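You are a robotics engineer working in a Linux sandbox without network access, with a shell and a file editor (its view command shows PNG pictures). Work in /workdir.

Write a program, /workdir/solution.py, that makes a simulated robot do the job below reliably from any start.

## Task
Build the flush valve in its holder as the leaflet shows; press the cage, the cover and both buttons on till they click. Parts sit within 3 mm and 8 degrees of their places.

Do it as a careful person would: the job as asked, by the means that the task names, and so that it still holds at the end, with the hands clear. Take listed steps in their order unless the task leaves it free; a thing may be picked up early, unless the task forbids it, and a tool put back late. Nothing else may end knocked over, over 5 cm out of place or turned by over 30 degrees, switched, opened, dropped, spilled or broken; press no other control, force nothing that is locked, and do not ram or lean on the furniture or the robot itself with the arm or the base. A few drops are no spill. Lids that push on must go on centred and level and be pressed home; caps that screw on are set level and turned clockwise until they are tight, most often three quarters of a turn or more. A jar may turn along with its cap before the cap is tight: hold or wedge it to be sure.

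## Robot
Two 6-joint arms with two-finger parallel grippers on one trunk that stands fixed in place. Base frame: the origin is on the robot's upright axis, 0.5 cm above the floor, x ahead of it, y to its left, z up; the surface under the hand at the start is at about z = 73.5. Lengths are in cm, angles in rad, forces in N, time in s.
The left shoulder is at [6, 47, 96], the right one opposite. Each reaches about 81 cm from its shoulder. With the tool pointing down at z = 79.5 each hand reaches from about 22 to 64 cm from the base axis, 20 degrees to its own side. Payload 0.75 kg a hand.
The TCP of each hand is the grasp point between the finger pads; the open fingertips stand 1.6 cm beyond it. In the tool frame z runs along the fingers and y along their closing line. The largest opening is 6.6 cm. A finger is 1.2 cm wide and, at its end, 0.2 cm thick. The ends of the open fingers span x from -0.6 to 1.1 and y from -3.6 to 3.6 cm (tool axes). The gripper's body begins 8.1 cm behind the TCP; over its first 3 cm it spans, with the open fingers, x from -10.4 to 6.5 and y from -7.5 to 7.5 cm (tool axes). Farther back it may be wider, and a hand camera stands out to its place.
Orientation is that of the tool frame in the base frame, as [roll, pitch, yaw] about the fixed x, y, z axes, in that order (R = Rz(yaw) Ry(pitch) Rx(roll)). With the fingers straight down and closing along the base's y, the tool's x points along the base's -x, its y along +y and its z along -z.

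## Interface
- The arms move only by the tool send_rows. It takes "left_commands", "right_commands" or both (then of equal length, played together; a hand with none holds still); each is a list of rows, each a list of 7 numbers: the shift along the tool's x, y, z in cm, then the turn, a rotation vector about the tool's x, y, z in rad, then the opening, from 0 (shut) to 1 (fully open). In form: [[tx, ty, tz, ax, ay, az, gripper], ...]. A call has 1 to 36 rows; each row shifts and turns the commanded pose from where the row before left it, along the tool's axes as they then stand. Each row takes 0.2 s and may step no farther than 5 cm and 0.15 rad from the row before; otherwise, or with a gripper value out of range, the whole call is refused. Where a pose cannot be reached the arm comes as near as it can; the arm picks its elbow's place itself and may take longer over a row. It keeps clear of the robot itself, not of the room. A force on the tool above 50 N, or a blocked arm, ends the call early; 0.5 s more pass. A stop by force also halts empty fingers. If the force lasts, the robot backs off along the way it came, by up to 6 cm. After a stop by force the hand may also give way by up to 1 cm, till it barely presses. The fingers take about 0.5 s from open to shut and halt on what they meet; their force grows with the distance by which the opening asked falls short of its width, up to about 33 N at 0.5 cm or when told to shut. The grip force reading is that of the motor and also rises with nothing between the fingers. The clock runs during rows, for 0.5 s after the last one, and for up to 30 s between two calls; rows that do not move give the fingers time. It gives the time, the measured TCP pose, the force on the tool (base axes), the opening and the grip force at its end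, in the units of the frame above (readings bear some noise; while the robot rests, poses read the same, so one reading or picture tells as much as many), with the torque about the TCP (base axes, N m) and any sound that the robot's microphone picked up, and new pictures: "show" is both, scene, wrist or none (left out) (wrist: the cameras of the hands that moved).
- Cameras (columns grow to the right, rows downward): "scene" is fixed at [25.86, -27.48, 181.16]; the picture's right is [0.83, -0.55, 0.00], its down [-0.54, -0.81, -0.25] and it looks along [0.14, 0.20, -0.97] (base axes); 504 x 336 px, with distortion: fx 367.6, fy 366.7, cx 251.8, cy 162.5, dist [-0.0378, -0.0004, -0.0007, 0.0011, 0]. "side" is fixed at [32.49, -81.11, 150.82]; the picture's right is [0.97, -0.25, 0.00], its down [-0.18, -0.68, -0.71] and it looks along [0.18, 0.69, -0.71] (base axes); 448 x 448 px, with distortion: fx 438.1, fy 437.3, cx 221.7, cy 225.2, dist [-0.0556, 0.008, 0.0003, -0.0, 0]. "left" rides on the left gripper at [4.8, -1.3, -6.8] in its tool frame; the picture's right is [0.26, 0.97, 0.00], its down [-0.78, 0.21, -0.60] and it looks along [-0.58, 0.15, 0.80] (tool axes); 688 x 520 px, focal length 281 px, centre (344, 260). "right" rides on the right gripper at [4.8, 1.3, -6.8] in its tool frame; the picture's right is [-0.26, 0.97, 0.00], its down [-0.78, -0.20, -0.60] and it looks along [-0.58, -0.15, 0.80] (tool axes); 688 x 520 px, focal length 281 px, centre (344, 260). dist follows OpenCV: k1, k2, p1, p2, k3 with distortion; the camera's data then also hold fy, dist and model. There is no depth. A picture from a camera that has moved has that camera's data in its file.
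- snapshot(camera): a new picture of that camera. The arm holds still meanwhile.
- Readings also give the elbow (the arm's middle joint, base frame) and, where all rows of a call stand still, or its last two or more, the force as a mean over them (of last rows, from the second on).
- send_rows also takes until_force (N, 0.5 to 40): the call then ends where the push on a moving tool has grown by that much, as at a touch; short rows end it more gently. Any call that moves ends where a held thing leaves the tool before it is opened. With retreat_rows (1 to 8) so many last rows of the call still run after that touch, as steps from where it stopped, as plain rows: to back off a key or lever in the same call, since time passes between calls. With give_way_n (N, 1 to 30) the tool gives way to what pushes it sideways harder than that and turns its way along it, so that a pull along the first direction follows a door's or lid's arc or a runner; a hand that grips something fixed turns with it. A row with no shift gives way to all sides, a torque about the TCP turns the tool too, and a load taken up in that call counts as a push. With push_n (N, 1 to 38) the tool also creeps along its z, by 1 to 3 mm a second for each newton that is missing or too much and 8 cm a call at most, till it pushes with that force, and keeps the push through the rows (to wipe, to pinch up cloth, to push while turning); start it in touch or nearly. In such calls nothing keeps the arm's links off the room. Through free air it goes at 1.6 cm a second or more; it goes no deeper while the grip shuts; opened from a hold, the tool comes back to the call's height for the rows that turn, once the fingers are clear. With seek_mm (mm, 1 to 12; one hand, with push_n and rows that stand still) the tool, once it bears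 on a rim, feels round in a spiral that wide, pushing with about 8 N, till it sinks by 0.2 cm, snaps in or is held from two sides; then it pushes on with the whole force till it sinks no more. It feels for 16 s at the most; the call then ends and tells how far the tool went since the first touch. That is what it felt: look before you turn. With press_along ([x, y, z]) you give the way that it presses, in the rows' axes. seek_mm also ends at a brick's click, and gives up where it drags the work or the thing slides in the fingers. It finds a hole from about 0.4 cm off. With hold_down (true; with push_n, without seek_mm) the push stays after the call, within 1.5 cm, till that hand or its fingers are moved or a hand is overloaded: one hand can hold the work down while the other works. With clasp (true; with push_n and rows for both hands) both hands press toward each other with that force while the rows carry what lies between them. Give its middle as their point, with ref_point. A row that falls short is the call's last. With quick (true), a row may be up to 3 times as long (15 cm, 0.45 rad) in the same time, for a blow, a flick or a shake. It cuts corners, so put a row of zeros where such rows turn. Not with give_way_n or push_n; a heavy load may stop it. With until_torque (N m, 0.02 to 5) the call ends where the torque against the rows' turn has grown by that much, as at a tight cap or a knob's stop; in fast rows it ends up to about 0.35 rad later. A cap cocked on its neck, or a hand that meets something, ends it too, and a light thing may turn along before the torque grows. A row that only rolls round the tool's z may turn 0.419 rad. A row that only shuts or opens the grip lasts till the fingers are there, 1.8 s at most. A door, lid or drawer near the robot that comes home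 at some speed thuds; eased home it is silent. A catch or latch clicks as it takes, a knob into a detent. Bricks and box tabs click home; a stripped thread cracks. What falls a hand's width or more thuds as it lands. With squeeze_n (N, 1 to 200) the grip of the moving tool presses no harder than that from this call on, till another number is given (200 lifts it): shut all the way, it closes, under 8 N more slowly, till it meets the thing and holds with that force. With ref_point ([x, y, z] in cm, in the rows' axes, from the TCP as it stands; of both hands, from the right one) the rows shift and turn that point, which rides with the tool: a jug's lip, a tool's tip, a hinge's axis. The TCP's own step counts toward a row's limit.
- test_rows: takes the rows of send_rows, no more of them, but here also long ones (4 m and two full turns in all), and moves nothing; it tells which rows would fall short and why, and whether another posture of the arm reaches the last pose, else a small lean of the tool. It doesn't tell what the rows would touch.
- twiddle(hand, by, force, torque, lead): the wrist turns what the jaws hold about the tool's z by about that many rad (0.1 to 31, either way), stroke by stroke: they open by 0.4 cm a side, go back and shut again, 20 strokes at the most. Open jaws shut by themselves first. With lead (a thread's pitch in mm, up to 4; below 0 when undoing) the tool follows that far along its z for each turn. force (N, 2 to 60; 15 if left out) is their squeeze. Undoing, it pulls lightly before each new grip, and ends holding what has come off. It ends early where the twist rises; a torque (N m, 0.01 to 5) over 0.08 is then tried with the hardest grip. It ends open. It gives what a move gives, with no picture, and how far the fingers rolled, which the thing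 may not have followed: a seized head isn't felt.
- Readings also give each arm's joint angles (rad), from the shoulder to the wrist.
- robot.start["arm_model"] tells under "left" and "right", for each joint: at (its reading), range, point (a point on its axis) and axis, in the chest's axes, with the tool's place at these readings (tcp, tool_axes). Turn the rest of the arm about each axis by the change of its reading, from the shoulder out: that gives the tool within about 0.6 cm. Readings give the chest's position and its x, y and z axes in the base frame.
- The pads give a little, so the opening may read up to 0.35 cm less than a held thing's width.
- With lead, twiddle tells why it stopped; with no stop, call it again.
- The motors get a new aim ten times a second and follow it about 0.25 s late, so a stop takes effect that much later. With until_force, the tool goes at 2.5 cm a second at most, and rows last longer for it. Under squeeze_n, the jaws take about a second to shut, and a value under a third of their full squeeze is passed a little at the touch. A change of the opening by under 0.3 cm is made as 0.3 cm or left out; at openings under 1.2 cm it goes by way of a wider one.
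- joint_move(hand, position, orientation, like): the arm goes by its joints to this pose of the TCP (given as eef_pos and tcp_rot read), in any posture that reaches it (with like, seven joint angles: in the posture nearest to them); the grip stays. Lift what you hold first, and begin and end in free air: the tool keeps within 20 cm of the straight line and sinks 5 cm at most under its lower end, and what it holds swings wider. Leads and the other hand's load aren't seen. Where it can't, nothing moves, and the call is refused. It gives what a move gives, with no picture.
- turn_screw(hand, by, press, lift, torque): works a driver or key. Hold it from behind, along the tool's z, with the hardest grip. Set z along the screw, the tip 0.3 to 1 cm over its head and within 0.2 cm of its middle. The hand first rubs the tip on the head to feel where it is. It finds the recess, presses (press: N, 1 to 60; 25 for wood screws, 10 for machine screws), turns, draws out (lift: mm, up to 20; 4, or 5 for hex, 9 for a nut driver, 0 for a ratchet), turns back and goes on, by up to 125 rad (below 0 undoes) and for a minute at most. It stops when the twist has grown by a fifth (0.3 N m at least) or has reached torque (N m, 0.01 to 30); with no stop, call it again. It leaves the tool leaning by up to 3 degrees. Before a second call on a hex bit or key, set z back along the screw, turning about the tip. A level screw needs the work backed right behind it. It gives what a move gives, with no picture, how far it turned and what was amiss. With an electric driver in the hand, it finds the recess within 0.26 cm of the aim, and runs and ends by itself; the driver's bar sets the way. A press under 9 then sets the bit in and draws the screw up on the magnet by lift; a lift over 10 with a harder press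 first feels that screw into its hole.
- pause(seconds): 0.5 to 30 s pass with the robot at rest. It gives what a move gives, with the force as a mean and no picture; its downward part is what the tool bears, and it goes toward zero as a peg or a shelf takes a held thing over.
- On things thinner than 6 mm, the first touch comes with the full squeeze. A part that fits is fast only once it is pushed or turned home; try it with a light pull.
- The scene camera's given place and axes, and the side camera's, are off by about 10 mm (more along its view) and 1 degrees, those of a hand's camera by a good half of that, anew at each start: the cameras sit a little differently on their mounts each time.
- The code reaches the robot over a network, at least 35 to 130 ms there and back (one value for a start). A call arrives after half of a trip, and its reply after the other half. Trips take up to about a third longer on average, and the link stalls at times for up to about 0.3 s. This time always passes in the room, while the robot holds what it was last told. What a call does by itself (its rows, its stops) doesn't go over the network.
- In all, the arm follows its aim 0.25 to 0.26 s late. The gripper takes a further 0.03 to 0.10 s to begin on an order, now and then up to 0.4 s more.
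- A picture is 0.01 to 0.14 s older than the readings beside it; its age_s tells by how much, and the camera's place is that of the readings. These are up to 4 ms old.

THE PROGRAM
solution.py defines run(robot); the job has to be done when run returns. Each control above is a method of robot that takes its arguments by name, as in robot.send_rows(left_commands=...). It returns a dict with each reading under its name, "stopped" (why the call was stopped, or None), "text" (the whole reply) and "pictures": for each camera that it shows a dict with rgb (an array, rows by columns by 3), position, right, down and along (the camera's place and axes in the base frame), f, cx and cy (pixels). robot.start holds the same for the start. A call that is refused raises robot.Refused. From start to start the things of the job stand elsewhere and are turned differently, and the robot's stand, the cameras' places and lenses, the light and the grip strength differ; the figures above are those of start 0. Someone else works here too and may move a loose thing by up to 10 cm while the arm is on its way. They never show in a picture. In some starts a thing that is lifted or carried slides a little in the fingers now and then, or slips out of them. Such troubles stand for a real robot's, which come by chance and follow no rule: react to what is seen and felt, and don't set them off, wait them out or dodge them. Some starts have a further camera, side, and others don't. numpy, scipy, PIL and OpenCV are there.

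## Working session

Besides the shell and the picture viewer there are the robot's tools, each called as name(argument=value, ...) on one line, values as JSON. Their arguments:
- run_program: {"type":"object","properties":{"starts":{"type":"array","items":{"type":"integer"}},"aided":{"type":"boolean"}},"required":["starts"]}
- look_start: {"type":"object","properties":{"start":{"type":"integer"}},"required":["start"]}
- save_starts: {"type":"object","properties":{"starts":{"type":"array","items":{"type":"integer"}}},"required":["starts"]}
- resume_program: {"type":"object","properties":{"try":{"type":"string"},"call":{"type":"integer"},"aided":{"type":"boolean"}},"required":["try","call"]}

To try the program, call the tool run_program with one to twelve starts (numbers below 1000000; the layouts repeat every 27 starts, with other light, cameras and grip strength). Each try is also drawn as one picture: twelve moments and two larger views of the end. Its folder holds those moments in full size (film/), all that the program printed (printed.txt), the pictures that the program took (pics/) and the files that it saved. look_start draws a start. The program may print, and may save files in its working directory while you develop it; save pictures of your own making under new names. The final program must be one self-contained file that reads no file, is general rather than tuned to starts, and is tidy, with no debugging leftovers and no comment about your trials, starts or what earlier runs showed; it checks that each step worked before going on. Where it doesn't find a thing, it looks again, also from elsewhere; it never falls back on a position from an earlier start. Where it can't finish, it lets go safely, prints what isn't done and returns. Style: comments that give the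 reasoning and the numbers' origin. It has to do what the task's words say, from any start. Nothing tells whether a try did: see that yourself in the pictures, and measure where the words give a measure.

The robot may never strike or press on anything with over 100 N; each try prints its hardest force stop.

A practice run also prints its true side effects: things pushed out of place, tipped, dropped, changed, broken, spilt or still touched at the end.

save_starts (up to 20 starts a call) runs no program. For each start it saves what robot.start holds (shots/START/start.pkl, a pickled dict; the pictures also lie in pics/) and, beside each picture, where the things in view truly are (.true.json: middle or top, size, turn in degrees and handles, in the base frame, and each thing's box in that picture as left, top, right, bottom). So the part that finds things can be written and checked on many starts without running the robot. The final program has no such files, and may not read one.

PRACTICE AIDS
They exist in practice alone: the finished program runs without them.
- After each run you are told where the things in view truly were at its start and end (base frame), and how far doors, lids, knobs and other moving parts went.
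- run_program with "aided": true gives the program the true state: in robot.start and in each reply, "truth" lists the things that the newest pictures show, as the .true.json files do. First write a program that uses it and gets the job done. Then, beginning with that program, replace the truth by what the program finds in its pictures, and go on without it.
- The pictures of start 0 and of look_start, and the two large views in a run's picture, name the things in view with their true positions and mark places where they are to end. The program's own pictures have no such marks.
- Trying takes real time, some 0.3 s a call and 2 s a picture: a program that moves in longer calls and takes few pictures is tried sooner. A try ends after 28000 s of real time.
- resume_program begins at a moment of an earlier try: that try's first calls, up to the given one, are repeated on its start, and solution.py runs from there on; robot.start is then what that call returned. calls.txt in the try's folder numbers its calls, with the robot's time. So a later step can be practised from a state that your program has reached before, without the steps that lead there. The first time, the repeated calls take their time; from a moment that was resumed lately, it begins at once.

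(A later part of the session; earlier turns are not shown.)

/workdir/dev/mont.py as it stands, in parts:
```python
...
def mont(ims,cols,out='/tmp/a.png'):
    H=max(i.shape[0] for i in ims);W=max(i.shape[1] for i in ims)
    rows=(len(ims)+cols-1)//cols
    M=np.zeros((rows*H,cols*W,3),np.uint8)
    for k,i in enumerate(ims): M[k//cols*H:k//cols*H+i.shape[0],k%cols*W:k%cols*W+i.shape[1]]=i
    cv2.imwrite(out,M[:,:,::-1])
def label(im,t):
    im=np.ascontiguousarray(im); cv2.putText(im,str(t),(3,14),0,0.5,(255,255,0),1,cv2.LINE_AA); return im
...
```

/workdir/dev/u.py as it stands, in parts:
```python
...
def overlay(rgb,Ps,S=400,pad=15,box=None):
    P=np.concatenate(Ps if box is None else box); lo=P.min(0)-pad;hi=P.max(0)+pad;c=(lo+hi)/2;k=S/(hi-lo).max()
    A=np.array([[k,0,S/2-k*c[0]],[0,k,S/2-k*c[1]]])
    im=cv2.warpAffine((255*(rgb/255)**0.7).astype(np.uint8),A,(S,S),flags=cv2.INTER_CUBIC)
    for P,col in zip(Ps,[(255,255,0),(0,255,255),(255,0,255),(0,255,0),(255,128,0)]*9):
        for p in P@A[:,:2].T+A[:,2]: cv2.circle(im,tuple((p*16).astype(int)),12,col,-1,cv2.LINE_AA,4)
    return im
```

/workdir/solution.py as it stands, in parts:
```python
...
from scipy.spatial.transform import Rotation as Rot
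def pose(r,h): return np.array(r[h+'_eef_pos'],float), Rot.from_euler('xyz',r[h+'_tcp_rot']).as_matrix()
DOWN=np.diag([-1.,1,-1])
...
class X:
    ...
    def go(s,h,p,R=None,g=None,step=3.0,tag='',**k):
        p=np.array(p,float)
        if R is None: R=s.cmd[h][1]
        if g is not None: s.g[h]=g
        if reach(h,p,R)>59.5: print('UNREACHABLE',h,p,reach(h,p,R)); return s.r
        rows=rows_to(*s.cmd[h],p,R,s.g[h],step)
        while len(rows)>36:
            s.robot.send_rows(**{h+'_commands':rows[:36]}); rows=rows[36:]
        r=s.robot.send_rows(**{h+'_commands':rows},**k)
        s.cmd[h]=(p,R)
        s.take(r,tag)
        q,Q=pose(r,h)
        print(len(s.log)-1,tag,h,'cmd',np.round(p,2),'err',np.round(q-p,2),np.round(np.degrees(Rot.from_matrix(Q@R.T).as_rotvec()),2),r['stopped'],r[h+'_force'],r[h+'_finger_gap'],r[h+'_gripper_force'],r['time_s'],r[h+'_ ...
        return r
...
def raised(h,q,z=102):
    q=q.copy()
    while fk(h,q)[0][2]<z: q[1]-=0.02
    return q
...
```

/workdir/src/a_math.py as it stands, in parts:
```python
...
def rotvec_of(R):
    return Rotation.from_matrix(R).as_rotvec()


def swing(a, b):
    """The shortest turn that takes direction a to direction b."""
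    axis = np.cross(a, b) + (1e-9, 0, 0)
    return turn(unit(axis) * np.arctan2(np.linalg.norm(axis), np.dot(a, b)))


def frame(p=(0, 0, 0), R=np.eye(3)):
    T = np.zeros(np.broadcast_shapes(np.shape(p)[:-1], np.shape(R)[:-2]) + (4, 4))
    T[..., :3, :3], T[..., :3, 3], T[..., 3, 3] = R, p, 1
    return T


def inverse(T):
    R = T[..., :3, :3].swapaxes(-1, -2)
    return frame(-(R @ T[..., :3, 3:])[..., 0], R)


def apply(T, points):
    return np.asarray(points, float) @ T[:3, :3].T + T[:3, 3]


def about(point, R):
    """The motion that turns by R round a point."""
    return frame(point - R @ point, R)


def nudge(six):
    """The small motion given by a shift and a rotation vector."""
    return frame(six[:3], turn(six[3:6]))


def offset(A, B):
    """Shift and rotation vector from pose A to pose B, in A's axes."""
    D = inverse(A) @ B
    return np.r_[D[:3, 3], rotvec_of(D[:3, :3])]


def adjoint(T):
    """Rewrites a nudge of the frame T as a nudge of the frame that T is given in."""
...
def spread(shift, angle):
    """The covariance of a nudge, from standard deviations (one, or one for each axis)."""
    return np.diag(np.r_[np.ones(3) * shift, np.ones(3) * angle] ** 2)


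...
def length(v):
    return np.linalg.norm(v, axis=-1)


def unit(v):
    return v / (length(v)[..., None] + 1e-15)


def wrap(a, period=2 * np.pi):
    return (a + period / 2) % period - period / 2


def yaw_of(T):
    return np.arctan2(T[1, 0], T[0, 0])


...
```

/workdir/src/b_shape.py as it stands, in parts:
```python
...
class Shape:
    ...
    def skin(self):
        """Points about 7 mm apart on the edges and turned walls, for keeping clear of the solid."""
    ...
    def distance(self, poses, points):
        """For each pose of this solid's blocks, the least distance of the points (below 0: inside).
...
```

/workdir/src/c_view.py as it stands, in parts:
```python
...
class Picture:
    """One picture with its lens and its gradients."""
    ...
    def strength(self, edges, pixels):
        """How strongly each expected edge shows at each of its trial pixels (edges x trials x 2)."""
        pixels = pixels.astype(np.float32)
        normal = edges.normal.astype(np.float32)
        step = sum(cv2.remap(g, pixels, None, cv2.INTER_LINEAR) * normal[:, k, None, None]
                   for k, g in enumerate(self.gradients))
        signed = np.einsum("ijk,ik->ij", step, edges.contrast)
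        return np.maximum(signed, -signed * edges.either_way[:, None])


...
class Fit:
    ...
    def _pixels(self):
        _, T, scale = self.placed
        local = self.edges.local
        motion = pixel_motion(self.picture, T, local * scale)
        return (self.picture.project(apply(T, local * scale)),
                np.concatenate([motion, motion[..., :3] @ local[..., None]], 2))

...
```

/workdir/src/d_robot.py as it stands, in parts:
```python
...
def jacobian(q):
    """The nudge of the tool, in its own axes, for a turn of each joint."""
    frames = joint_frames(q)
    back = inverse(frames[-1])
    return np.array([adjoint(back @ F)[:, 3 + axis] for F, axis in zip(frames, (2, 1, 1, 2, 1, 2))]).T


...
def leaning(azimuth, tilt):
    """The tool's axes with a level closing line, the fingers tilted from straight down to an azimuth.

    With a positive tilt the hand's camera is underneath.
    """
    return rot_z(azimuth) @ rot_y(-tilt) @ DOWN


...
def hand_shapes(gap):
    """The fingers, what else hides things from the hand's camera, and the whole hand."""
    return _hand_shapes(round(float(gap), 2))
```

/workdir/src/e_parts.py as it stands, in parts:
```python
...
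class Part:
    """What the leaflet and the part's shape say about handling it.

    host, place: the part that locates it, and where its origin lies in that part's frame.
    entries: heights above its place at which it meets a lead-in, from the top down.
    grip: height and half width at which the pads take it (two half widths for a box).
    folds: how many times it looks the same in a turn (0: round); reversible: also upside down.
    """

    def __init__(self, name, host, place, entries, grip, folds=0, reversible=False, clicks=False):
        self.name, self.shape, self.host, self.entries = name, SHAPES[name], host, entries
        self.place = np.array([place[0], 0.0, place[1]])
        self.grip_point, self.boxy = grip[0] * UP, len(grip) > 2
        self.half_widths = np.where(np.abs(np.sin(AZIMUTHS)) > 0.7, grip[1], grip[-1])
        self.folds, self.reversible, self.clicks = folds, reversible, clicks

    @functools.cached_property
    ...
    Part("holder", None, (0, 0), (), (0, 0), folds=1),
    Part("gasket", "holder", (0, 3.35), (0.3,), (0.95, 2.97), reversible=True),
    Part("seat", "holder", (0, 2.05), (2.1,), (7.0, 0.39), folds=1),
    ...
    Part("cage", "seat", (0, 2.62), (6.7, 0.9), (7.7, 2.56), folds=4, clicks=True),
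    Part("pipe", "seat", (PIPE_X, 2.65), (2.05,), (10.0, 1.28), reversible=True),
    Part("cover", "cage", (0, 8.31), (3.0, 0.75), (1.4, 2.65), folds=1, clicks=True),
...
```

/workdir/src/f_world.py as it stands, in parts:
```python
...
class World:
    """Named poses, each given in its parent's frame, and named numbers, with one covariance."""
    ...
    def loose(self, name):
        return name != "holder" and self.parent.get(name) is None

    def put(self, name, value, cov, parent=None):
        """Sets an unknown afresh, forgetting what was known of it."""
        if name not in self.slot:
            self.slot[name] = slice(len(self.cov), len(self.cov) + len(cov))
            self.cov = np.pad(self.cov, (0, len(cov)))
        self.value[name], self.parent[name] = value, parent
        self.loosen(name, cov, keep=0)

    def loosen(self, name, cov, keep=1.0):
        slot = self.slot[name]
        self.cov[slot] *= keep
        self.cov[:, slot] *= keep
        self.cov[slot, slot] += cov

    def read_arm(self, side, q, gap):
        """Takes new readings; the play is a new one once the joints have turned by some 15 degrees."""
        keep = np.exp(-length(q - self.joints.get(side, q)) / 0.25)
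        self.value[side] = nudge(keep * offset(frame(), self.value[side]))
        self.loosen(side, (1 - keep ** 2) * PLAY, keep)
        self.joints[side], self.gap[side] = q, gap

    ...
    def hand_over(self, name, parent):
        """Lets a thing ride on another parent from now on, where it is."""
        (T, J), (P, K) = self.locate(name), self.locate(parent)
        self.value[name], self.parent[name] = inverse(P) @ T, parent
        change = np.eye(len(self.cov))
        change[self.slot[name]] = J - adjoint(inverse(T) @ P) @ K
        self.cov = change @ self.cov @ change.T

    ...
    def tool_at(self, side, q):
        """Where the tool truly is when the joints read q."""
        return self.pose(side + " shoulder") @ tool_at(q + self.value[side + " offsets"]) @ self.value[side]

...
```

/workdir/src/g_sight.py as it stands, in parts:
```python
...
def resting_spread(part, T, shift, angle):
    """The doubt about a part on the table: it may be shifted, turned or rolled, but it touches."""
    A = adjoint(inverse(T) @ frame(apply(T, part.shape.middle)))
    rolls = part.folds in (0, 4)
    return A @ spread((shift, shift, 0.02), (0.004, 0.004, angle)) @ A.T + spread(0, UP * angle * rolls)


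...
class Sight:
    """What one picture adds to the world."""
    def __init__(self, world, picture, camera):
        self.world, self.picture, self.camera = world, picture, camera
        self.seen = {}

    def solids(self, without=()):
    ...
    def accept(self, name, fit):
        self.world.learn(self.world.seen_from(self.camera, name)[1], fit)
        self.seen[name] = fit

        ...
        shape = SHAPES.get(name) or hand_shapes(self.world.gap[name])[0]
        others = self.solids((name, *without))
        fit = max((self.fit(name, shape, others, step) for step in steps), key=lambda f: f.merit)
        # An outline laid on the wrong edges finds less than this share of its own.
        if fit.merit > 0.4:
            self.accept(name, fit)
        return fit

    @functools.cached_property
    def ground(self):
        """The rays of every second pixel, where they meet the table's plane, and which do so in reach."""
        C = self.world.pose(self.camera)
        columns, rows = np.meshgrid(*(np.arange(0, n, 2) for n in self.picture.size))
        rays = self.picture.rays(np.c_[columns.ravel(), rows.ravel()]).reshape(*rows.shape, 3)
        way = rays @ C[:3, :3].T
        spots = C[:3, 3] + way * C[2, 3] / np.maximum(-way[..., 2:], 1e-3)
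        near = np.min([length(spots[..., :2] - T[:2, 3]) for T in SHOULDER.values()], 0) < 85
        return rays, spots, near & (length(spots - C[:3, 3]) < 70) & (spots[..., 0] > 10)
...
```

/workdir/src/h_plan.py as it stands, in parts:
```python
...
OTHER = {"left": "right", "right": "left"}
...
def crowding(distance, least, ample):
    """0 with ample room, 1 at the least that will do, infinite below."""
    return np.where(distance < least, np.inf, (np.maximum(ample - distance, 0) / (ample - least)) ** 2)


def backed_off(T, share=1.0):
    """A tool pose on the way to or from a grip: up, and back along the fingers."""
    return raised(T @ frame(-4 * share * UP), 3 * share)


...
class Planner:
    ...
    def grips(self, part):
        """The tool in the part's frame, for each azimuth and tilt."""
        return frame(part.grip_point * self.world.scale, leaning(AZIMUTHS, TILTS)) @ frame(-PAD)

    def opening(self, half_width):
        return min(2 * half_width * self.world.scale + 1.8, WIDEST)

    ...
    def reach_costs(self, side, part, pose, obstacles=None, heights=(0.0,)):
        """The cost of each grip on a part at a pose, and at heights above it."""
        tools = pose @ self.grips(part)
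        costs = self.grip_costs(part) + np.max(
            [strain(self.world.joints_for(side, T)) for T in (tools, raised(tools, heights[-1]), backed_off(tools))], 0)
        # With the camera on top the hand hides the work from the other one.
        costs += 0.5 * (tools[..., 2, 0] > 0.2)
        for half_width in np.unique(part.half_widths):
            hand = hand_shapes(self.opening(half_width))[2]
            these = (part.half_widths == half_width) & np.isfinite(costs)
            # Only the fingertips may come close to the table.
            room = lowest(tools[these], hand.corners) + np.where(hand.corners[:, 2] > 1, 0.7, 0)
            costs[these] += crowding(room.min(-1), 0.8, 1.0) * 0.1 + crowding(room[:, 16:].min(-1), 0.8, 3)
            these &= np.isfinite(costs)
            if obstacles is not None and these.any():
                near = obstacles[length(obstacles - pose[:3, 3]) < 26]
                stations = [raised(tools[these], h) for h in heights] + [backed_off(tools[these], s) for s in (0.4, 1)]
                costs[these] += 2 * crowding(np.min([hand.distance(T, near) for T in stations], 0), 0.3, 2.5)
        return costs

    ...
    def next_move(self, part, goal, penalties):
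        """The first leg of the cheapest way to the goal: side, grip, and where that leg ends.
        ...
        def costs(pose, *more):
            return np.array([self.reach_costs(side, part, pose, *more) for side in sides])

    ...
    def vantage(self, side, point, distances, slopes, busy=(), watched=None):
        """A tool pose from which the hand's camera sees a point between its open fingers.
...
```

```bash
cd /workdir && python3 - <<'E'
s=open('src/h_plan.py').read()
s=s.replace('''                stations = [raised(tools[these], h) for h in heights] + [backed_off(tools[these], s) for s in (0.4, 1)]
                costs[these] += 2 * crowding(np.min([hand.distance(T, near) for T in stations], 0), 0.3, 2.5)
''','''                shut = hand_shapes(2 * half_width * self.world.scale)[2]
                room = ([shut.distance(raised(tools[these], h), near) for h in heights]
                        + [hand.distance(backed_off(raised(tools[these], heights[0]), s), near) for s in (0, 0.4, 1)])
                costs[these] += 2 * crowding(np.min(room, 0), 0.3, 2.5)
''')
open('src/h_plan.py','w').write(s)
E
cat > src/i_arm.py <<'E'
from h_plan import *  #DEV


# ---------------------------------------------------------------------------
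# Driving an arm. Its joints are soft and stick, so it is steered by joint.
# ---------------------------------------------------------------------------
# A joint starts to turn once its aim leads it by this much, backward and forward.
# The shoulder needs most to go back, which lifts the arm.
STICKS = np.array([[-0.25, -0.9, -0.35, -0.2, -0.2, -0.2], [0.25, 0.15, 0.25, 0.2, 0.2, 0.2]]) * DEG
# N cm per rad, from pressing on a fixed surface.
STIFFNESS = np.array([7600, 26500, 22700, 5000, 10500, 5000])


class Setback(Exception):
    """A step didn't work out; the part in question is tried again from a fresh look."""


class Arm:
    def __init__(self, robot, world, planner, side):
        self.robot, self.world, self.planner, self.side = robot, world, planner, side
        self.read(robot.start)
        self.aim, self.opening = self.q, 1.0
        mount = inverse(self.reading(robot.start, side)) @ Picture(robot.start["pictures"][side]).given
        # The description gives about 5 mm, more along the view, and half a degree.
        world.put(side + " camera", mount, spread((0.35, 0.35, 0.7), 0.4 * DEG), side)

    @property
    def q(self):
        return self.world.joints[self.side]

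    @property
    def pose(self):
        return self.world.pose(self.side)

    @property
    def gap(self):
        return self.world.gap[self.side]

    @staticmethod
    def reading(reply, side):
        return frame(reply[side + "_eef_pos"], Rotation.from_euler("xyz", reply[side + "_tcp_rot"]).as_matrix())

    def read(self, reply):
        self.reply = reply
        for side, shoulder in SHOULDER.items():
            self.world.read_arm(side, joints_for(inverse(shoulder) @ self.reading(reply, side)),
                                reply[side + "_finger_gap"])

    def play(self, aims, **options):
        """Sends one row for each set of joint aims. Tells whether all of them ran."""
        for first in range(0, len(aims), 36):
            poses = tool_at(np.vstack([self.aim, aims[first:first + 36]]))
            rows = [[*offset(A, B).tolist(), self.opening] for A, B in zip(poses, poses[1:])]
            self.read(self.robot.send_rows(**{self.side + "_commands": rows}, **options))
            self.aim = aims[first:first + 36][-1]
            if self.reply["stopped"] or length((tool_at(self.q) - poses[-1])[:3, 3]) > 9:
                self.aim = self.q
                return False
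        return True

    def follow(self, path, pace, **options):
        """Goes through joint aims at up to pace cm a row, easing in and out."""
        path = np.vstack([self.aim, path])
        knots = np.linspace(0, len(path) - 1, 4 * len(path))
        path = np.transpose([np.interp(knots, np.arange(len(path)), joint) for joint in path.T])
        poses = tool_at(path)
        steps = inverse(poses[:-1]) @ poses[1:]
        # Effort is counted in rows; 0.12 rad keeps a row inside the limit of 0.15.
        effort = np.r_[0, np.cumsum(1e-6 + np.max([length(steps[:, :3, 3]) / pace, length(rotvec_of(steps[:, :3, :3])) / 0.12,
                                                   np.abs(np.diff(path, axis=0)).max(1) / 0.22], 0))]
        count = int(np.ceil(effort[-1] + min(effort[-1], 2)))
        speed = np.minimum(3, np.minimum(np.arange(count) + 1, count - np.arange(count)))
        marks = np.cumsum(speed) / speed.sum() * effort[-1]
        return self.play(np.transpose([np.interp(marks, effort, joint) for joint in path.T]), **options)

    def leading(self, q):
        """The aims that bring the sticking joints from where they are to q."""
        lead = self.aim - self.q
        return q + lead + np.clip(5 * (q - self.q), np.minimum(STICKS[0] - lead, 0), np.maximum(STICKS[1] - lead, 0))

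    def joints_for(self, T):
        q = self.world.joints_for(self.side, T)
        if np.any(np.minimum(q - LOWEST, HIGHEST - q) < -np.array([5, 1, 12, 5, 8, 5]) * DEG):
            raise Setback(f"the {self.side} arm can't reach there")
        return q

    def slide(self, T, pace=1.0, **options):
        """Moves the tool in a straight line."""
        here = self.pose
        way = offset(here, T)
        shares = np.linspace(0, 1, 2 + int(length(way[:3]) / 0.3))[1:]
        return self.follow(self.leading(self.joints_for(np.array([here @ nudge(s * way) for s in shares]))), pace, **options)

    def settle(self, T, point=PAD, within=0.06, tries=8):
        """Nudges the arm until a point of the tool frame is where the pose T puts it; height counts less."""
        for k in range(tries):
            self.aim_error = apply(T, point) - apply(self.pose, point)  #DEV
            if length((apply(T, point) - apply(self.pose, point)) * (1, 1, 0.4)) < within:
                break
            q = self.joints_for(T)
            # A lead beyond the sticking range is left over from a touch and would overshoot.
            self.follow(q + np.clip(self.leading(q) - q, 2 * STICKS[0], 2.5 * STICKS[1]), 3.0)
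        note("   settle", k, self.aim_error * 10, offset(self.pose, T)[3:] / DEG)  #DEV

    def travel(self, q, pace=3.5):
        path, room = self.planner.way(self.side, q)
        if room < 1.5: note("   travel room", room)  #DEV
        if room < 0.2:
            raise Setback(f"the {self.side} arm's way is blocked")
        if not self.follow(path, pace):
            raise Setback(f"the {self.side} arm was stopped: {self.reply['stopped']}")

    def move_to(self, T, pace=3.5):
        self.travel(self.joints_for(T), pace)

    def set_gap(self, gap, **options):
        self.opening = float(np.clip(gap / WIDEST, 0, 1))
        self.play(np.array([self.aim]), **options)

    def look(self, search=False):
        """Takes a picture and learns what it can from it."""
        world, camera = self.world, self.side + " camera"
        sight = Sight(world, Picture(self.robot.snapshot(camera=self.side)["pictures"][self.side]), camera)
        sight.review()
        if search:
            sight.search()
        return sight
E
python3 - <<'E'
s=open('/workdir/src/g_sight.py').read()
s=s.replace('''    @functools.cached_property
    def ground(self):''','''    def review(self):
        """Follows all known things, those that look largest first. Loose ones that fail to show go missing."""
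        world = self.world
        eye = world.pose(self.camera)[:3, 3]
        for name in sorted(world.things, key=lambda n: length(world.pose(n)[:3, 3] - eye) / SHAPES[n].radius):
            self.fits[name] = fit = self.follow(name)
            if name in self.seen:
                world.missing.discard(name)
            elif world.loose(name) and fit.amount > 25 and fit.support < 0.25:
                world.missing.add(name)

    @functools.cached_property
    def ground(self):''')
s=s.replace("self.seen = {}\n","self.fits, self.seen = {}, set()\n").replace("self.seen[name] = fit","self.seen.add(name)\n        self.fits[name] = fit")
open('/workdir/src/g_sight.py','w').write(s)
E
cat > src/j_job.py <<'E'
from i_arm import *  #DEV


# ---------------------------------------------------------------------------
# The job.
# ---------------------------------------------------------------------------
class Job:
    def __init__(self, robot):
        self.robot, self.world = robot, World()
        self.planner = Planner(self.world)
        self.arms = {side: Arm(robot, self.world, self.planner, side) for side in SHOULDER}
        self.planner.table = [arm.pose[:2, 3] for arm in self.arms.values()]

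    def lookout(self, side, waist, reach=32, height=30, tilt=5):
        """Joint angles that hold the camera high over the table; the waist is in degrees toward the middle."""
        azimuth = -np.sign(SHOULDER[side][1, 3]) * waist * DEG
        spot = SHOULDER[side][:3, 3] * (1, 1, 0) + rot_z(azimuth) @ (reach, 0, height)
        return self.world.joints_for(side, frame(spot, leaning(azimuth, tilt * DEG)))

    def park(self, side):
        q = self.lookout(side, 5, reach=24)
        if length(q - self.arms[side].q) > 0.1:
            self.arms[side].travel(q, 4.5)

    def survey(self):
        """Looks over the table from one place after another until nothing is missing."""
        for waist, reach, tilt in ((48, 40, 10), (15, 36, 10), (65, 36, 0), (35, 50, 20), (30, 28, -5), (0, 48, 15)):
            for side, arm in self.arms.items():
                if self.world.missing:
                    arm.opening = 1.0
                    arm.travel(self.lookout(side, waist, reach, tilt=tilt), 4.5)
                    arm.look(search=True)

    def begin(self):
        for side in SHOULDER:
            sight = Sight(self.world, Picture(self.robot.start["pictures"][side]), side + " camera")
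            sight.follow(side)
            sight.review()
            sight.search()
        for side, arm in self.arms.items():
            arm.opening = 0.4
            arm.travel(self.lookout(side, 48, 40, tilt=25), 4.5)
            sight = Sight(self.world, Picture(self.robot.snapshot(camera=side)["pictures"][side]), side + " camera")
            sight.follow(side)
            sight.review()
            sight.search()
        self.survey()
        self.planner.table += [self.world.pose(name)[:2, 3] for name in self.world.things]

    def place_of(self, part):
        """Where a part belongs, going by where its host has come to sit."""
        world = self.world
        T = world.pose(part.host) @ frame(part.place * world.scale)
        # Round hosts have no direction of their own: the cover takes it from the pipe's top.
        if part.name == "cover":
            ahead = apply(inverse(T) @ world.pose("pipe"), SHAPES["pipe"].height * world.scale * UP)
            T = T @ frame(R=rot_z(np.arctan2(ahead[1], ahead[0])))
        return T

    def nearest_turn(self, part, T):
        """The pose T, turned as near to the part's present pose as leaves it looking the same."""
        yaw = yaw_of(inverse(T) @ self.world.pose(part.name))
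        return T @ frame(R=rot_z(yaw - (wrap(yaw, 2 * np.pi / part.folds) if part.folds else 0)))

    def pick(self, part):
        world, planner = self.world, self.planner
        near = None
        for _ in range(5):
            self.survey()
            move = planner.next_move(part, self.place_of(part), 0)
            if move is None:
                raise Setback("no grip reaches it")
            side, grip, end, final = move
            arm, half_width = self.arms[side], part.half_widths[grip]
            self.park(OTHER[side])
            arm.opening = planner.opening(half_width) / WIDEST
            before = world.pose(part.name)
            arm.move_to(backed_off(before @ planner.grips(part)[grip], 1.2), 4.5)
            if part.name in arm.look(search=True).seen and length(offset(before, world.pose(part.name)) * (1, 1, 1, 5, 5, 5)) < 1.5:
                break
            if part.name not in world.missing: note("moved", offset(before, world.pose(part.name)))
        else:
            raise Setback("it isn't seen")

        def target():
            return world.pose(part.name) @ planner.grips(part)[grip]

        arm.slide(backed_off(target(), 0.45), 1.5)
        arm.settle(backed_off(target(), 0.4), within=0.15)
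        arm.slide(target(), 0.6)
        arm.settle(target(), within=0.1)
        arm.look()
        arm.set_gap(0, squeeze_n=6 if part.name == "gasket" else 200)
        arm.set_gap(0)
        note("   gap", arm.gap, "expected", 2 * half_width * world.scale, arm.reply[side + "_gripper_force"])
        if abs(arm.gap - 2 * half_width * world.scale) > 0.6:
            raise Setback("the fingers missed it")
        # Closing has brought it to the middle between the pads, and square to them.
        held = inverse(arm.pose) @ world.pose(part.name)
        point = apply(held, part.grip_point * world.scale)
        across = held[:3, :3] @ planner.grips(part)[grip][:3, 1] if part.boxy else unit((0, 1, 0) - held[1, 2] * held[:3, 2])
        world.put(part.name, frame((0, -point[1], 0)) @ about(point, swing(across, (0, 1, 0))) @ held, np.zeros((6, 6)), side)
        self.doubt_grip(part, 0.12, 3 * DEG)
        arm.slide(raised(arm.pose, 3.5))
        self.check_hold(arm, part)
        return arm, end, final

    def doubt_grip(self, part, shift, angle):
        """A held part may slide between the pads and pivot round their closing line."""
        A = adjoint(inverse(self.world.value[part.name]) @ frame(PAD))
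        self.world.loosen(part.name, A @ spread((shift, shift / 3, shift), (angle / 2, angle, angle / 2)) @ A.T)

    def check_hold(self, arm, part):
        before = self.world.value[part.name]
        if part.name not in arm.look().seen:
            raise Setback("it isn't seen in the hand")
        note("   in hand change", offset(before, self.world.value[part.name]) / np.repeat([.1, DEG], 3), arm.gap)

    def let_go(self, arm, part, parent):
        self.world.hand_over(part.name, parent)
        arm.set_gap(arm.gap + 1.8)
        arm.slide(backed_off(arm.pose), 1.2)

    def set_down(self, arm, part, T):
        world = self.world
        tool = T @ inverse(world.value[part.name])
        arm.move_to(raised(tool, 4), 2.5)
        arm.slide(raised(tool, 0.6))
        arm.settle(raised(tool, 0.5), within=0.15)
        arm.slide(tool, 0.3)
        self.let_go(arm, part, None)
        world.put(part.name, T, resting_spread(part, T, 0.4, 6 * DEG))
        arm.look(search=True)

    def insert(self, arm, part, end):
        world = self.world
        watcher = self.arms[OTHER[arm.side]]
        entries = np.array(part.entries) * world.scale
        top = entries[0] + 2.5
        busy = [raised(end, h) @ inverse(world.value[part.name]) for h in (entries[0], 0, top, top + 4)]
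        busy += [backed_off(busy[1])]
        watched = apply(raised(end, entries[0]), part.shape.skin[::3])
        post = self.planner.vantage(watcher.side, end[:3, 3] + UP * (entries[0] * 0.6 + part.grip_point[2] * 0.4), (16, 19, 22, 26), np.array([30, 40, 20, 10]) * DEG, busy, watched)
        if post is not None:
            watcher.opening = 1.0
            watcher.move_to(post, 4.5)
        arm.move_to(busy[2], 2.5)

        def tool_for(height):
            return self.nearest_turn(part, self.place_of(part)) @ frame(height * UP) @ inverse(world.value[part.name])

        def error():
            return offset(self.nearest_turn(part, self.place_of(part)), world.pose(part.name))

        def look(shift, angle):
            self.doubt_grip(part, shift, angle)
            e0 = error()
            self.check_hold(arm, part)
            e1 = error()
            watcher.look()
            note("   error", *(e / np.repeat([.1, DEG], 3) for e in (e0, e1, error())))

        look(0.1, 2 * DEG)
        for entry in entries:
            foot = world.value[part.name][:3, 3]
            arm.slide(tool_for(entry + 0.8))
            arm.settle(tool_for(entry + 0.6), foot, 0.1)
            for attempt in range(4):
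                look(0.02, 0.5 * DEG)
                arm.settle(tool_for(entry + 0.35), foot)
                depth = max(entry - 0.8, -0.1)
                arm.slide(tool_for(depth), 0.25)
                note("   entered", entry, error() / np.repeat([.1, DEG], 3), arm.reply[arm.side + "_force"])
                if error()[2] < depth + 0.35:
                    break
                look(0.1, 2 * DEG)
                arm.slide(tool_for(entry + 0.9))
            else:
                raise Setback("it doesn't go in")
        arm.slide(tool_for(-0.1), 0.5, until_force=12)
        note("   down", error() / np.repeat([.1, DEG], 3), arm.reply[arm.side + "_force"])
        look(0.1, 2 * DEG)
        if part.clicks:
            for force in (8, 16, 24, 32):
                q = arm.q
                wrench = adjoint(inverse(frame(PAD))).T @ np.r_[arm.pose[2, :3] * -force, 0, 0, 0]
                arm.follow(q + jacobian(q).T @ wrench / STIFFNESS, 0.6)
                note("   press", force, error() / np.repeat([.1, DEG], 3), arm.reply[arm.side + "_force"])
                if "click" in arm.reply["text"]:
                    break
            arm.follow(arm.q, 1.0)
            look(0.1, 2 * DEG)
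        self.let_go(arm, part, "holder")
        T = self.nearest_turn(part, self.place_of(part))
        world.put(part.name, inverse(world.pose("holder")) @ T, spread((0.06, 0.06, 0.2), (DEG, DEG, 3 * DEG)), "holder")
        seen = [part.name in a.look().seen for a in (watcher, arm)]
        note("   placed", seen, error() / np.repeat([.1, DEG], 3))

    def fit(self, part):
        for _ in range(4):
            arm, end, final = self.pick(part)
            if final:
                return self.insert(arm, part, end)
            self.set_down(arm, part, end)

    def build(self):
        self.begin()
        for part in list(PARTS.values())[1:]:
            note("==", part.name)
            self.fit(part)
        for side in SHOULDER:
            self.park(side)


def run(robot):
    Job(robot).build()
E
cat > dev/debug_tail.py <<'E'


# ======================= development only =======================
import pickle, time, traceback, os, sys
np.set_printoptions(precision=2, suppress=True, linewidth=220)
LOG = []
STATE = dict(calls=0, t=0.0, pics=0, truth={})
T0 = time.time()
def note(*a):
    LOG.append(f"{STATE['calls']:4d} " + ' '.join(str(np.round(x, 1)) if isinstance(x, np.ndarray) else f'{x:.2f}' if isinstance(x, (float, np.floating)) else str(x) for x in a))
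class Spy:
    def __init__(s, robot): s.robot = robot; s.start = robot.start; s.Refused = robot.Refused
    def __getattr__(s, k):
        def f(**kw):
            STATE['calls'] += 1
            r = getattr(s.robot, k)(**kw)
            STATE['t'] = r.get('time_s', STATE['t'])
            for t in r.get('truth', []): STATE['truth'][t['name']] = t
            extra = {n: v for n, v in r.items() if v and not n.startswith(('left', 'right', 'chest')) and n not in ('text', 'time_s', 'truth', 'pictures', 'taken', 'stops so far')}
            if extra: note('   !!', extra)
            CALLS.append((STATE['calls'], k, kw, {n: v for n, v in r.items() if n not in ('pictures',)}))
            return r
        return f
CALLS = []
SIGHTS = []
def _snap(w): return {k: (v.copy() if hasattr(v, 'copy') else v) for k, v in w.__dict__.items()}
_review, _search = Sight.review, Sight.search
def review(self, *a, **k):
    before = _snap(self.world)
    out = _review(self, *a, **k)
    n = len(SIGHTS)
    cv2.imwrite(f's{n:03d}.jpg', self.picture.rgb[:, :, ::-1], [cv2.IMWRITE_JPEG_QUALITY, 97, cv2.IMWRITE_JPEG_SAMPLING_FACTOR, cv2.IMWRITE_JPEG_SAMPLING_FACTOR_444])
    after = _snap(self.world); after.pop('cov')
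    SIGHTS.append(dict(n=n, call=STATE['calls'], camera=self.camera, f=self.picture.f, centre=self.picture.centre, before=before, after=after, truth=dict(STATE['truth']),
                       pix={k: f._pixels()[0].astype(np.float32) for k, f in self.fits.items() if f.support}, sup={k: (f.support, f.surprise, f.amount) for k, f in self.fits.items() if f.support}))
    note(f'   #{n}', self.camera[0], len(self.seen), ' '.join(f"{k}:{f.support:.2f}/{f.surprise:.1f}" for k, f in self.fits.items() if f.support and f.amount > 30 and (f.merit < .5 or f.surprise > 4 or self.world.parent[k] in SHOULDER)))
    return out
def search(self):
    m = set(self.world.missing); t = time.time(); _search(self)
    if m: note('   found', [(n, round(float(self.world.trust[n]), 2)) for n in m - self.world.missing], 'missing', len(self.world.missing) if len(self.world.missing) > 3 else self.world.missing, time.time() - t)
Sight.review, Sight.search = review, search
_run = run
def run(robot):
    try:
        _run(Spy(robot))
    except Exception:
        note(traceback.format_exc()); print(traceback.format_exc()[-600:])
    note('sim', STATE['t'], 'real', time.time() - T0, 'pictures', len(SIGHTS))
    print(LOG[-1])
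    open('log.txt', 'w').write('\n'.join(LOG) + '\n')
    pickle.dump((SIGHTS, CALLS), open('log.pkl', 'wb'))
E
cat > dev/build.py <<'E'
import glob,sys,re
final='final' in sys.argv
out=[]
for f in sorted(glob.glob('/workdir/src/*.py')):
    L=[l for l in open(f).read().split('\n') if not (l.endswith('#DEV') and (final or l.startswith('from ')))]
    out.append('\n'.join(L).strip('\n'))
s='\n\n\n'.join(out)+'\n'
if not final: s+=open('/workdir/dev/debug_tail.py').read()
for a in sys.argv[1:]:
    if a.endswith('.py'): s+=open(a).read()
open('/workdir/solution.py','w').write(s);compile(s,'solution.py','exec');print(len(s.split('\n')),'lines')
E
python3 dev/build.py; df -h /workdir | tail -1
```

```text
1591 lines
/dev/vda        252G  1.6G   80G   2% /
```

run_program(starts=[10], aided=true)

```text
start 10: the program ran to its end; ended at 38 s after 24 calls; force stops 0; side effects: valve gasket is still touched; picture: runs/007_start10/film.png
truly, at the start (base frame, cm): tank gasket middle [53.1, 17.9, 74.8], turned -178.0 degrees; valve seat middle [34.2, 15.4, 80.3], turned -152.0 degrees; valve seal middle [63.0, 36.0, 74.9], turned -24.0 degrees; lift tube middle [49.6, 28.6, 78.1], turned 56.0 degrees; green float middle [36.1, 5.4, 75.3], turned 43.0 degrees; blue float middle [40.4, 26.9, 75.7], turned 168.0 degrees; overflow pipe middle [45.0, -24.7, 80.5], turned -119.0 degrees; overflow funnel middle [58.9, 0.7, 75.7], turned -168.0 degrees; valve cage middle [62.6, -12.7, 76.9], turned 158.0 degrees; top cover middle [53.3, -27.4, 75.4], turned -90.0 degrees; big button middle [47.8, -12.9, 75.0], turned -34.0 degrees; small button middle [53.9, -13.7, 75.0], turned -74.0 degrees
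truly, at the end (base frame, cm): tank gasket middle [53.2, 18.1, 74.8], turned -179.0 degrees; valve seat middle [34.2, 15.4, 80.3], turned -152.0 degrees; valve seal middle [63.0, 36.0, 74.9], turned -24.0 degrees; lift tube middle [49.6, 28.6, 78.1], turned 56.0 degrees; green float middle [36.1, 5.4, 75.3], turned 43.0 degrees; blue float middle [40.4, 26.9, 75.7], turned 168.0 degrees; overflow pipe middle [45.0, -24.7, 80.5], turned -119.0 degrees; overflow funnel middle [58.9, 0.7, 75.7], turned -168.0 degrees; valve cage middle [62.6, -12.7, 76.9], turned 158.0 degrees; top cover middle [53.3, -27.4, 75.4], turned -90.0 degrees; big button middle [47.8, -12.9, 75.0], turned -34.0 degrees; small button middle [53.9, -13.7, 75.0], turned -74.0 degrees; valve leaflet middle [81.0, 10.8, 87.5], turned -96.0 degrees
Traceback (most recent call last):
  File "solution.py", line 1584, in run
    _run(Spy(robot))
    ~~~~^^^^^^^^^^^^
  File "solution.py", line 1539, in run
    Job(robot).build()
    ~~~~~~~~~~~~~~~~^^
  File "solution.py", line 1533, in build
    self.fit(part)
    ~~~~~~~~^^^^^^
  File "solution.py", line 1524, in fit
    arm, end, final = self.pick(part)
                      ~~~~~~~~~^^^^^^
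  File "solution.py", line 1420, in pick
    raise Setback("the fingers missed it")
<run_path>.Setback: the fingers missed it

  24 sim 37.50 real 34.93 pictures 10
```

```bash
cd /workdir && wc -l src/*.py && cat runs/007_start10/log.txt && ls runs/007_start10/pics | head -5 && cat > dev/sv.py <<'E'
# show sights of a run: sv.py RUN n1 n2 ... [-w whole picture] [name to zoom on]
from u import *
a=sys.argv[1:];d=sorted(glob.glob(f'/workdir/runs/*{a[0]}*'))[-1]
S,C=pickle.load(open(d+'/log.pkl','rb'));ims=[]
names=[x for x in a[1:] if x[0].isalpha()];size=[int(x[2:]) for x in a if x.startswith('-s')] or [380]
for n in [int(x) for x in a[1:] if x.isdigit()]:
    s=S[n];rgb=cv2.imread(f'{d}/s{n:03d}.jpg')[:,:,::-1].copy()
    Ps=[] if '-n' in a else list(s['pix'].values());box=[v for k,v in s['pix'].items() if any(k.startswith(x) for x in names)]
    if box: im=overlay(rgb,Ps,size[0],25,box)
    else: im=overlay(rgb,Ps,500,0,[np.array([[0,0],[688,520]])])[61:439]
    ims.append(label(im,f"{n} {s['camera'][0]}"))
mont(ims,min(len(ims),1540//ims[0].shape[1]))
E
python3 dev/sv.py 007 2 3 4 5 8 9; python3 -c "
import pickle;S,C=pickle.load(open('runs/007_start10/log.pkl','rb'))
for c in C[-3:]: print(c[0],c[1],c[3]['text'][:700])"; tail -3 runs/007_start10/calls.txt
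```

```text
  111 src/a_math.py
  163 src/b_shape.py
  201 src/c_view.py
   83 src/d_robot.py
  112 src/e_parts.py
  126 src/f_world.py
  209 src/g_sight.py
  200 src/h_plan.py
  127 src/i_arm.py
  216 src/j_job.py
 1548 total
   0    #0 l 1 
   0    found [('gasket', 1.18), ('big button', 1.14), ('seat', 1.16), ('blue float', 1.2), ('green float', 1.1)] missing 8 3.15
   0    #1 r 5 
   0    found [('small button', 1.21), ('funnel', 1.19)] missing 6 0.93
   2    #2 l 8 
   2    found [('holder', 1.09), ('seal', 1.25), ('pipe', 1.09), ('tube', 1.33)] missing {'cage', 'cover'} 1.51
   4    #3 r 9 pipe:0.48/4.2
   4    found [] missing {'cage', 'cover'} 0.36
   6    #4 l 10 
   6    found [('cage', 1.15)] missing {'cover'} 0.63
   8    #5 r 10 pipe:0.84/5.0
   8    found [] missing {'cover'} 0.85
  10    #6 l 10 
  10    found [] missing {'cover'} 0.12
  12    #7 r 5 
  12    found [('cover', 1.08)] missing set() 0.91
  12 == gasket
  12 plan gasket left tilt 20 stops 0 costs 0.00 1.74
  15    #8 l 4 
  18    settle 2 [-1.1  0.2 -0.1] [-0.   0.1  0.2]
  21    settle 2 [ 0.7 -0.6 -0.1] [ 0.3 -0.2  0.1]
  22    #9 l 2 
  24    gap 4.00 expected 6.14 4.50
  24 Traceback (most recent call last):
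  File "solution.py", line 1584, in run
    _run(Spy(robot))
    ~~~~^^^^^^^^^^^^
  File "solution.py", line 1539, in run
    Job(robot).build()
    ~~~~~~~~~~~~~~~~^^
  File "solution.py", line 1533, in build
    self.fit(part)
    ~~~~~~~~^^^^^^
  File "solution.py", line 1524, in fit
    arm, end, final = self.pick(part)
                      ~~~~~~~~~^^^^^^
  File "solution.py", line 1420, in pick
    raise Setback("the fingers missed it")
<run_path>.Setback: the fingers missed it

  24 sim 37.50 real 34.93 pictures 10
000_left.json
000_left.png
000_right.json
000_right.png
000_scene.json
22 snapshot taken
23 send_rows time_s: 36.8
left_eef_pos: [52.97, 17.98, 76.34]
left_tcp_rot: [3.136, 0.335, -2.923]
left_force: [-0.1, -0.9, 2.8]
left_mean force: [-0.73, 0.24, 1.88]
left_ft_torque: [-0.05, -0.03, 0.05]
left_finger_gap: 3.97
left_gripper_force: 4.3
left_joint angles: [0.646, 0.82, 0.0, 1.349, -0.365, 0.787, 1.1]
left_elbow: [26.8, 31.39, 112.1]
right_eef_pos: [30.13, -44.86, 104.03]
right_tcp_rot: [3.115, 0.085, -3.046]
right_force: [3.5, 0.7, 1.9]
right_mean force: [3.22, 1.31, 1.46]
right_ft_torque: [0.06, -0.05, -0.05]
right_finger_gap: 6.59
right_gripper_force: 0.1
right_joint angles: [0.065, -0.44, 0.0, 2.07, 0.03, 1.429, -0.037]
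right_elbow: [-1.4, -47.49, 125.7]
left joints allow a turn about the 
24 send_rows time_s: 37.5
left_eef_pos: [52.96, 17.99, 76.33]
left_tcp_rot: [3.136, 0.335, -2.925]
left_force: [-1.5, -0.3, 2.7]
left_mean force: [-1.46, 0.81, 2.99]
left_ft_torque: [-0.11, -0.09, 0.04]
left_finger_gap: 4.0
left_gripper_force: 4.5
left_joint angles: [0.646, 0.82, 0.0, 1.349, -0.365, 0.789, 1.098]
left_elbow: [26.8, 31.39, 112.1]
right_eef_pos: [30.13, -44.86, 104.03]
right_tcp_rot: [3.115, 0.085, -3.046]
right_force: [3.1, 0.5, 1.7]
right_mean force: [2.94, 1.17, 1.17]
right_ft_torque: [0.03, -0.05, -0.08]
right_finger_gap: 6.59
right_gripper_force: 0.1
right_joint angles: [0.065, -0.44, 0.0, 2.07, 0.03, 1.429, -0.037]
right_elbow: [-1.4, -47.49, 125.7]
left joints allow a turn about the
22 34.0 s snapshot
23 36.8 s send_rows
24 37.5 s send_rows
```

View /tmp/a.png

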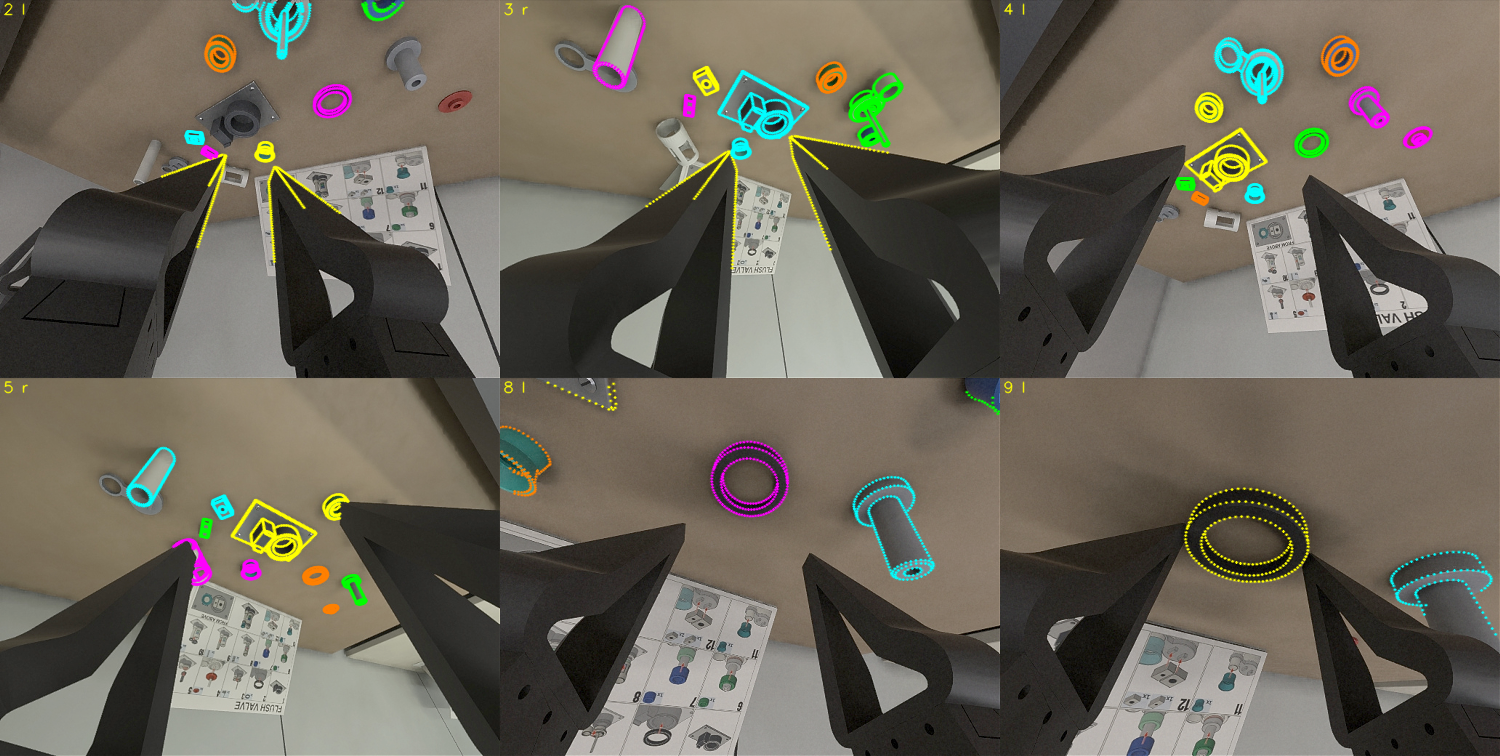

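```bash
cd /workdir && cat > dev/ed.py <<'E'
import glob
def rep(mod,*pairs):
    f=glob.glob(f'/workdir/src/{mod}*.py')[0] if '/' not in mod else mod
    s=open(f).read()
    for a,b in zip(pairs[::2],pairs[1::2]):
        assert s.count(a)==1,(s.count(a),a)
        s=s.replace(a,b)
    open(f,'w').write(s)
def between(mod,a,b,new):
    f=glob.glob(f'/workdir/src/{mod}*.py')[0];s=open(f).read()
    assert s.count(a)==1,(s.count(a),a)
    i=s.index(a);j=s.index(b,i+len(a)) if b else len(s)
    open(f,'w').write(s[:i]+new+s[j:])
E
PYTHONPATH=dev python3 - <<'E'
from ed import *
rep('e_','''folds=0, reversible=False, clicks=False):''','''folds=0, reversible=False, clicks=False, wall=0.0):''',
'''        self.grip_point, self.boxy = grip[0] * UP, len(grip) > 2
''','''        self.grip_point, self.boxy = grip[0] * UP, len(grip) > 2
        # Every second tilt takes the wall on the other side.
        self.aside = np.outer((-1) ** np.arange(TILTS.shape[1]), (0, wall, 0))
''','''    folds: how many''','''    wall: how far from its axis it is taken, if it is too soft to be taken across.
    folds: how many''','''(0.95, 2.97), reversible=True)''','''(0.95, 0.4), reversible=True, wall=2.57)''','(10.0, 1.28)','(7.5, 1.28)')
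rep('h_','''leaning(AZIMUTHS, TILTS)) @ frame(-PAD)''','''leaning(AZIMUTHS, TILTS)) @ frame(part.aside * self.world.scale - PAD)''')
rep('j_','''        arm.set_gap(0, squeeze_n=6 if part.name == "gasket" else 200)
        arm.set_gap(0)
''','''        arm.set_gap(0, squeeze_n=10 if part.name == "gasket" else 200)
''','''        point = apply(held, part.grip_point * world.scale)
''','''        point = apply(held @ planner.grips(part)[grip], PAD)
''','''        T = world.pose(part.host) @ frame(part.place * world.scale)
''','''        T = world.pose(part.host) @ frame(part.place * world.scale)
''')
E
python3 dev/build.py
```

```text
1593 lines
```

run_program(starts=[10], aided=true)

```text
start 10: the program ran to its end; ended at 430 s after 361 calls; force stops 0; side effects: valve pipe is still touched; picture: runs/008_start10/film.png
truly, at the start (base frame, cm): tank gasket middle [53.1, 17.9, 74.8], turned -178.0 degrees; valve seat middle [34.2, 15.4, 80.3], turned -152.0 degrees; valve seal middle [63.0, 36.0, 74.9], turned -24.0 degrees; lift tube middle [49.6, 28.6, 78.1], turned 56.0 degrees; green float middle [36.1, 5.4, 75.3], turned 43.0 degrees; blue float middle [40.4, 26.9, 75.7], turned 168.0 degrees; overflow pipe middle [45.0, -24.7, 80.5], turned -119.0 degrees; overflow funnel middle [58.9, 0.7, 75.7], turned -168.0 degrees; valve cage middle [62.6, -12.7, 76.9], turned 158.0 degrees; top cover middle [53.3, -27.4, 75.4], turned -90.0 degrees; big button middle [47.8, -12.9, 75.0], turned -34.0 degrees; small button middle [53.9, -13.7, 75.0], turned -74.0 degrees
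truly, at the end (base frame, cm): tank gasket middle [47.8, 1.7, 78.3], turned 106.0 degrees; valve seat middle [47.5, -0.5, 82.7], turned -87.0 degrees; valve seal middle [47.6, 1.5, 81.0], turned -106.0 degrees; lift tube middle [47.3, 1.5, 84.6], turned -30.0 degrees; green float middle [47.5, 1.5, 83.1], turned 11.0 degrees; blue float middle [47.3, 1.5, 85.5], turned 93.0 degrees; overflow pipe middle [47.7, -3.8, 87.7], turned -103.0 degrees; overflow funnel middle [58.9, 0.7, 75.7], turned -168.0 degrees; valve cage middle [47.3, 1.5, 84.2], turned -132.0 degrees; top cover middle [53.3, -27.4, 75.4], turned -90.0 degrees; big button middle [47.8, -12.9, 75.0], turned -34.0 degrees; small button middle [53.9, -13.7, 75.0], turned -74.0 degrees; valve leaflet middle [81.0, 10.8, 87.5], turned -96.0 degrees
Traceback (most recent call last):
  File "solution.py", line 1586, in run
    _run(Spy(robot))
    ~~~~^^^^^^^^^^^^
  File "solution.py", line 1541, in run
    Job(robot).build()
    ~~~~~~~~~~~~~~~~^^
  File "solution.py", line 1535, in build
    self.fit(part)
    ~~~~~~~~^^^^^^
  File "solution.py", line 1528, in fit
    return self.insert(arm, part, end)
           ~~~~~~~~~~~^^^^^^^^^^^^^^^^
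  File "solution.py", line 1504, in insert
    raise Setback("it doesn't go in")
<run_path>.Setback: it doesn't go in

 361 sim 429.90 real 607.65 pictures 110
```

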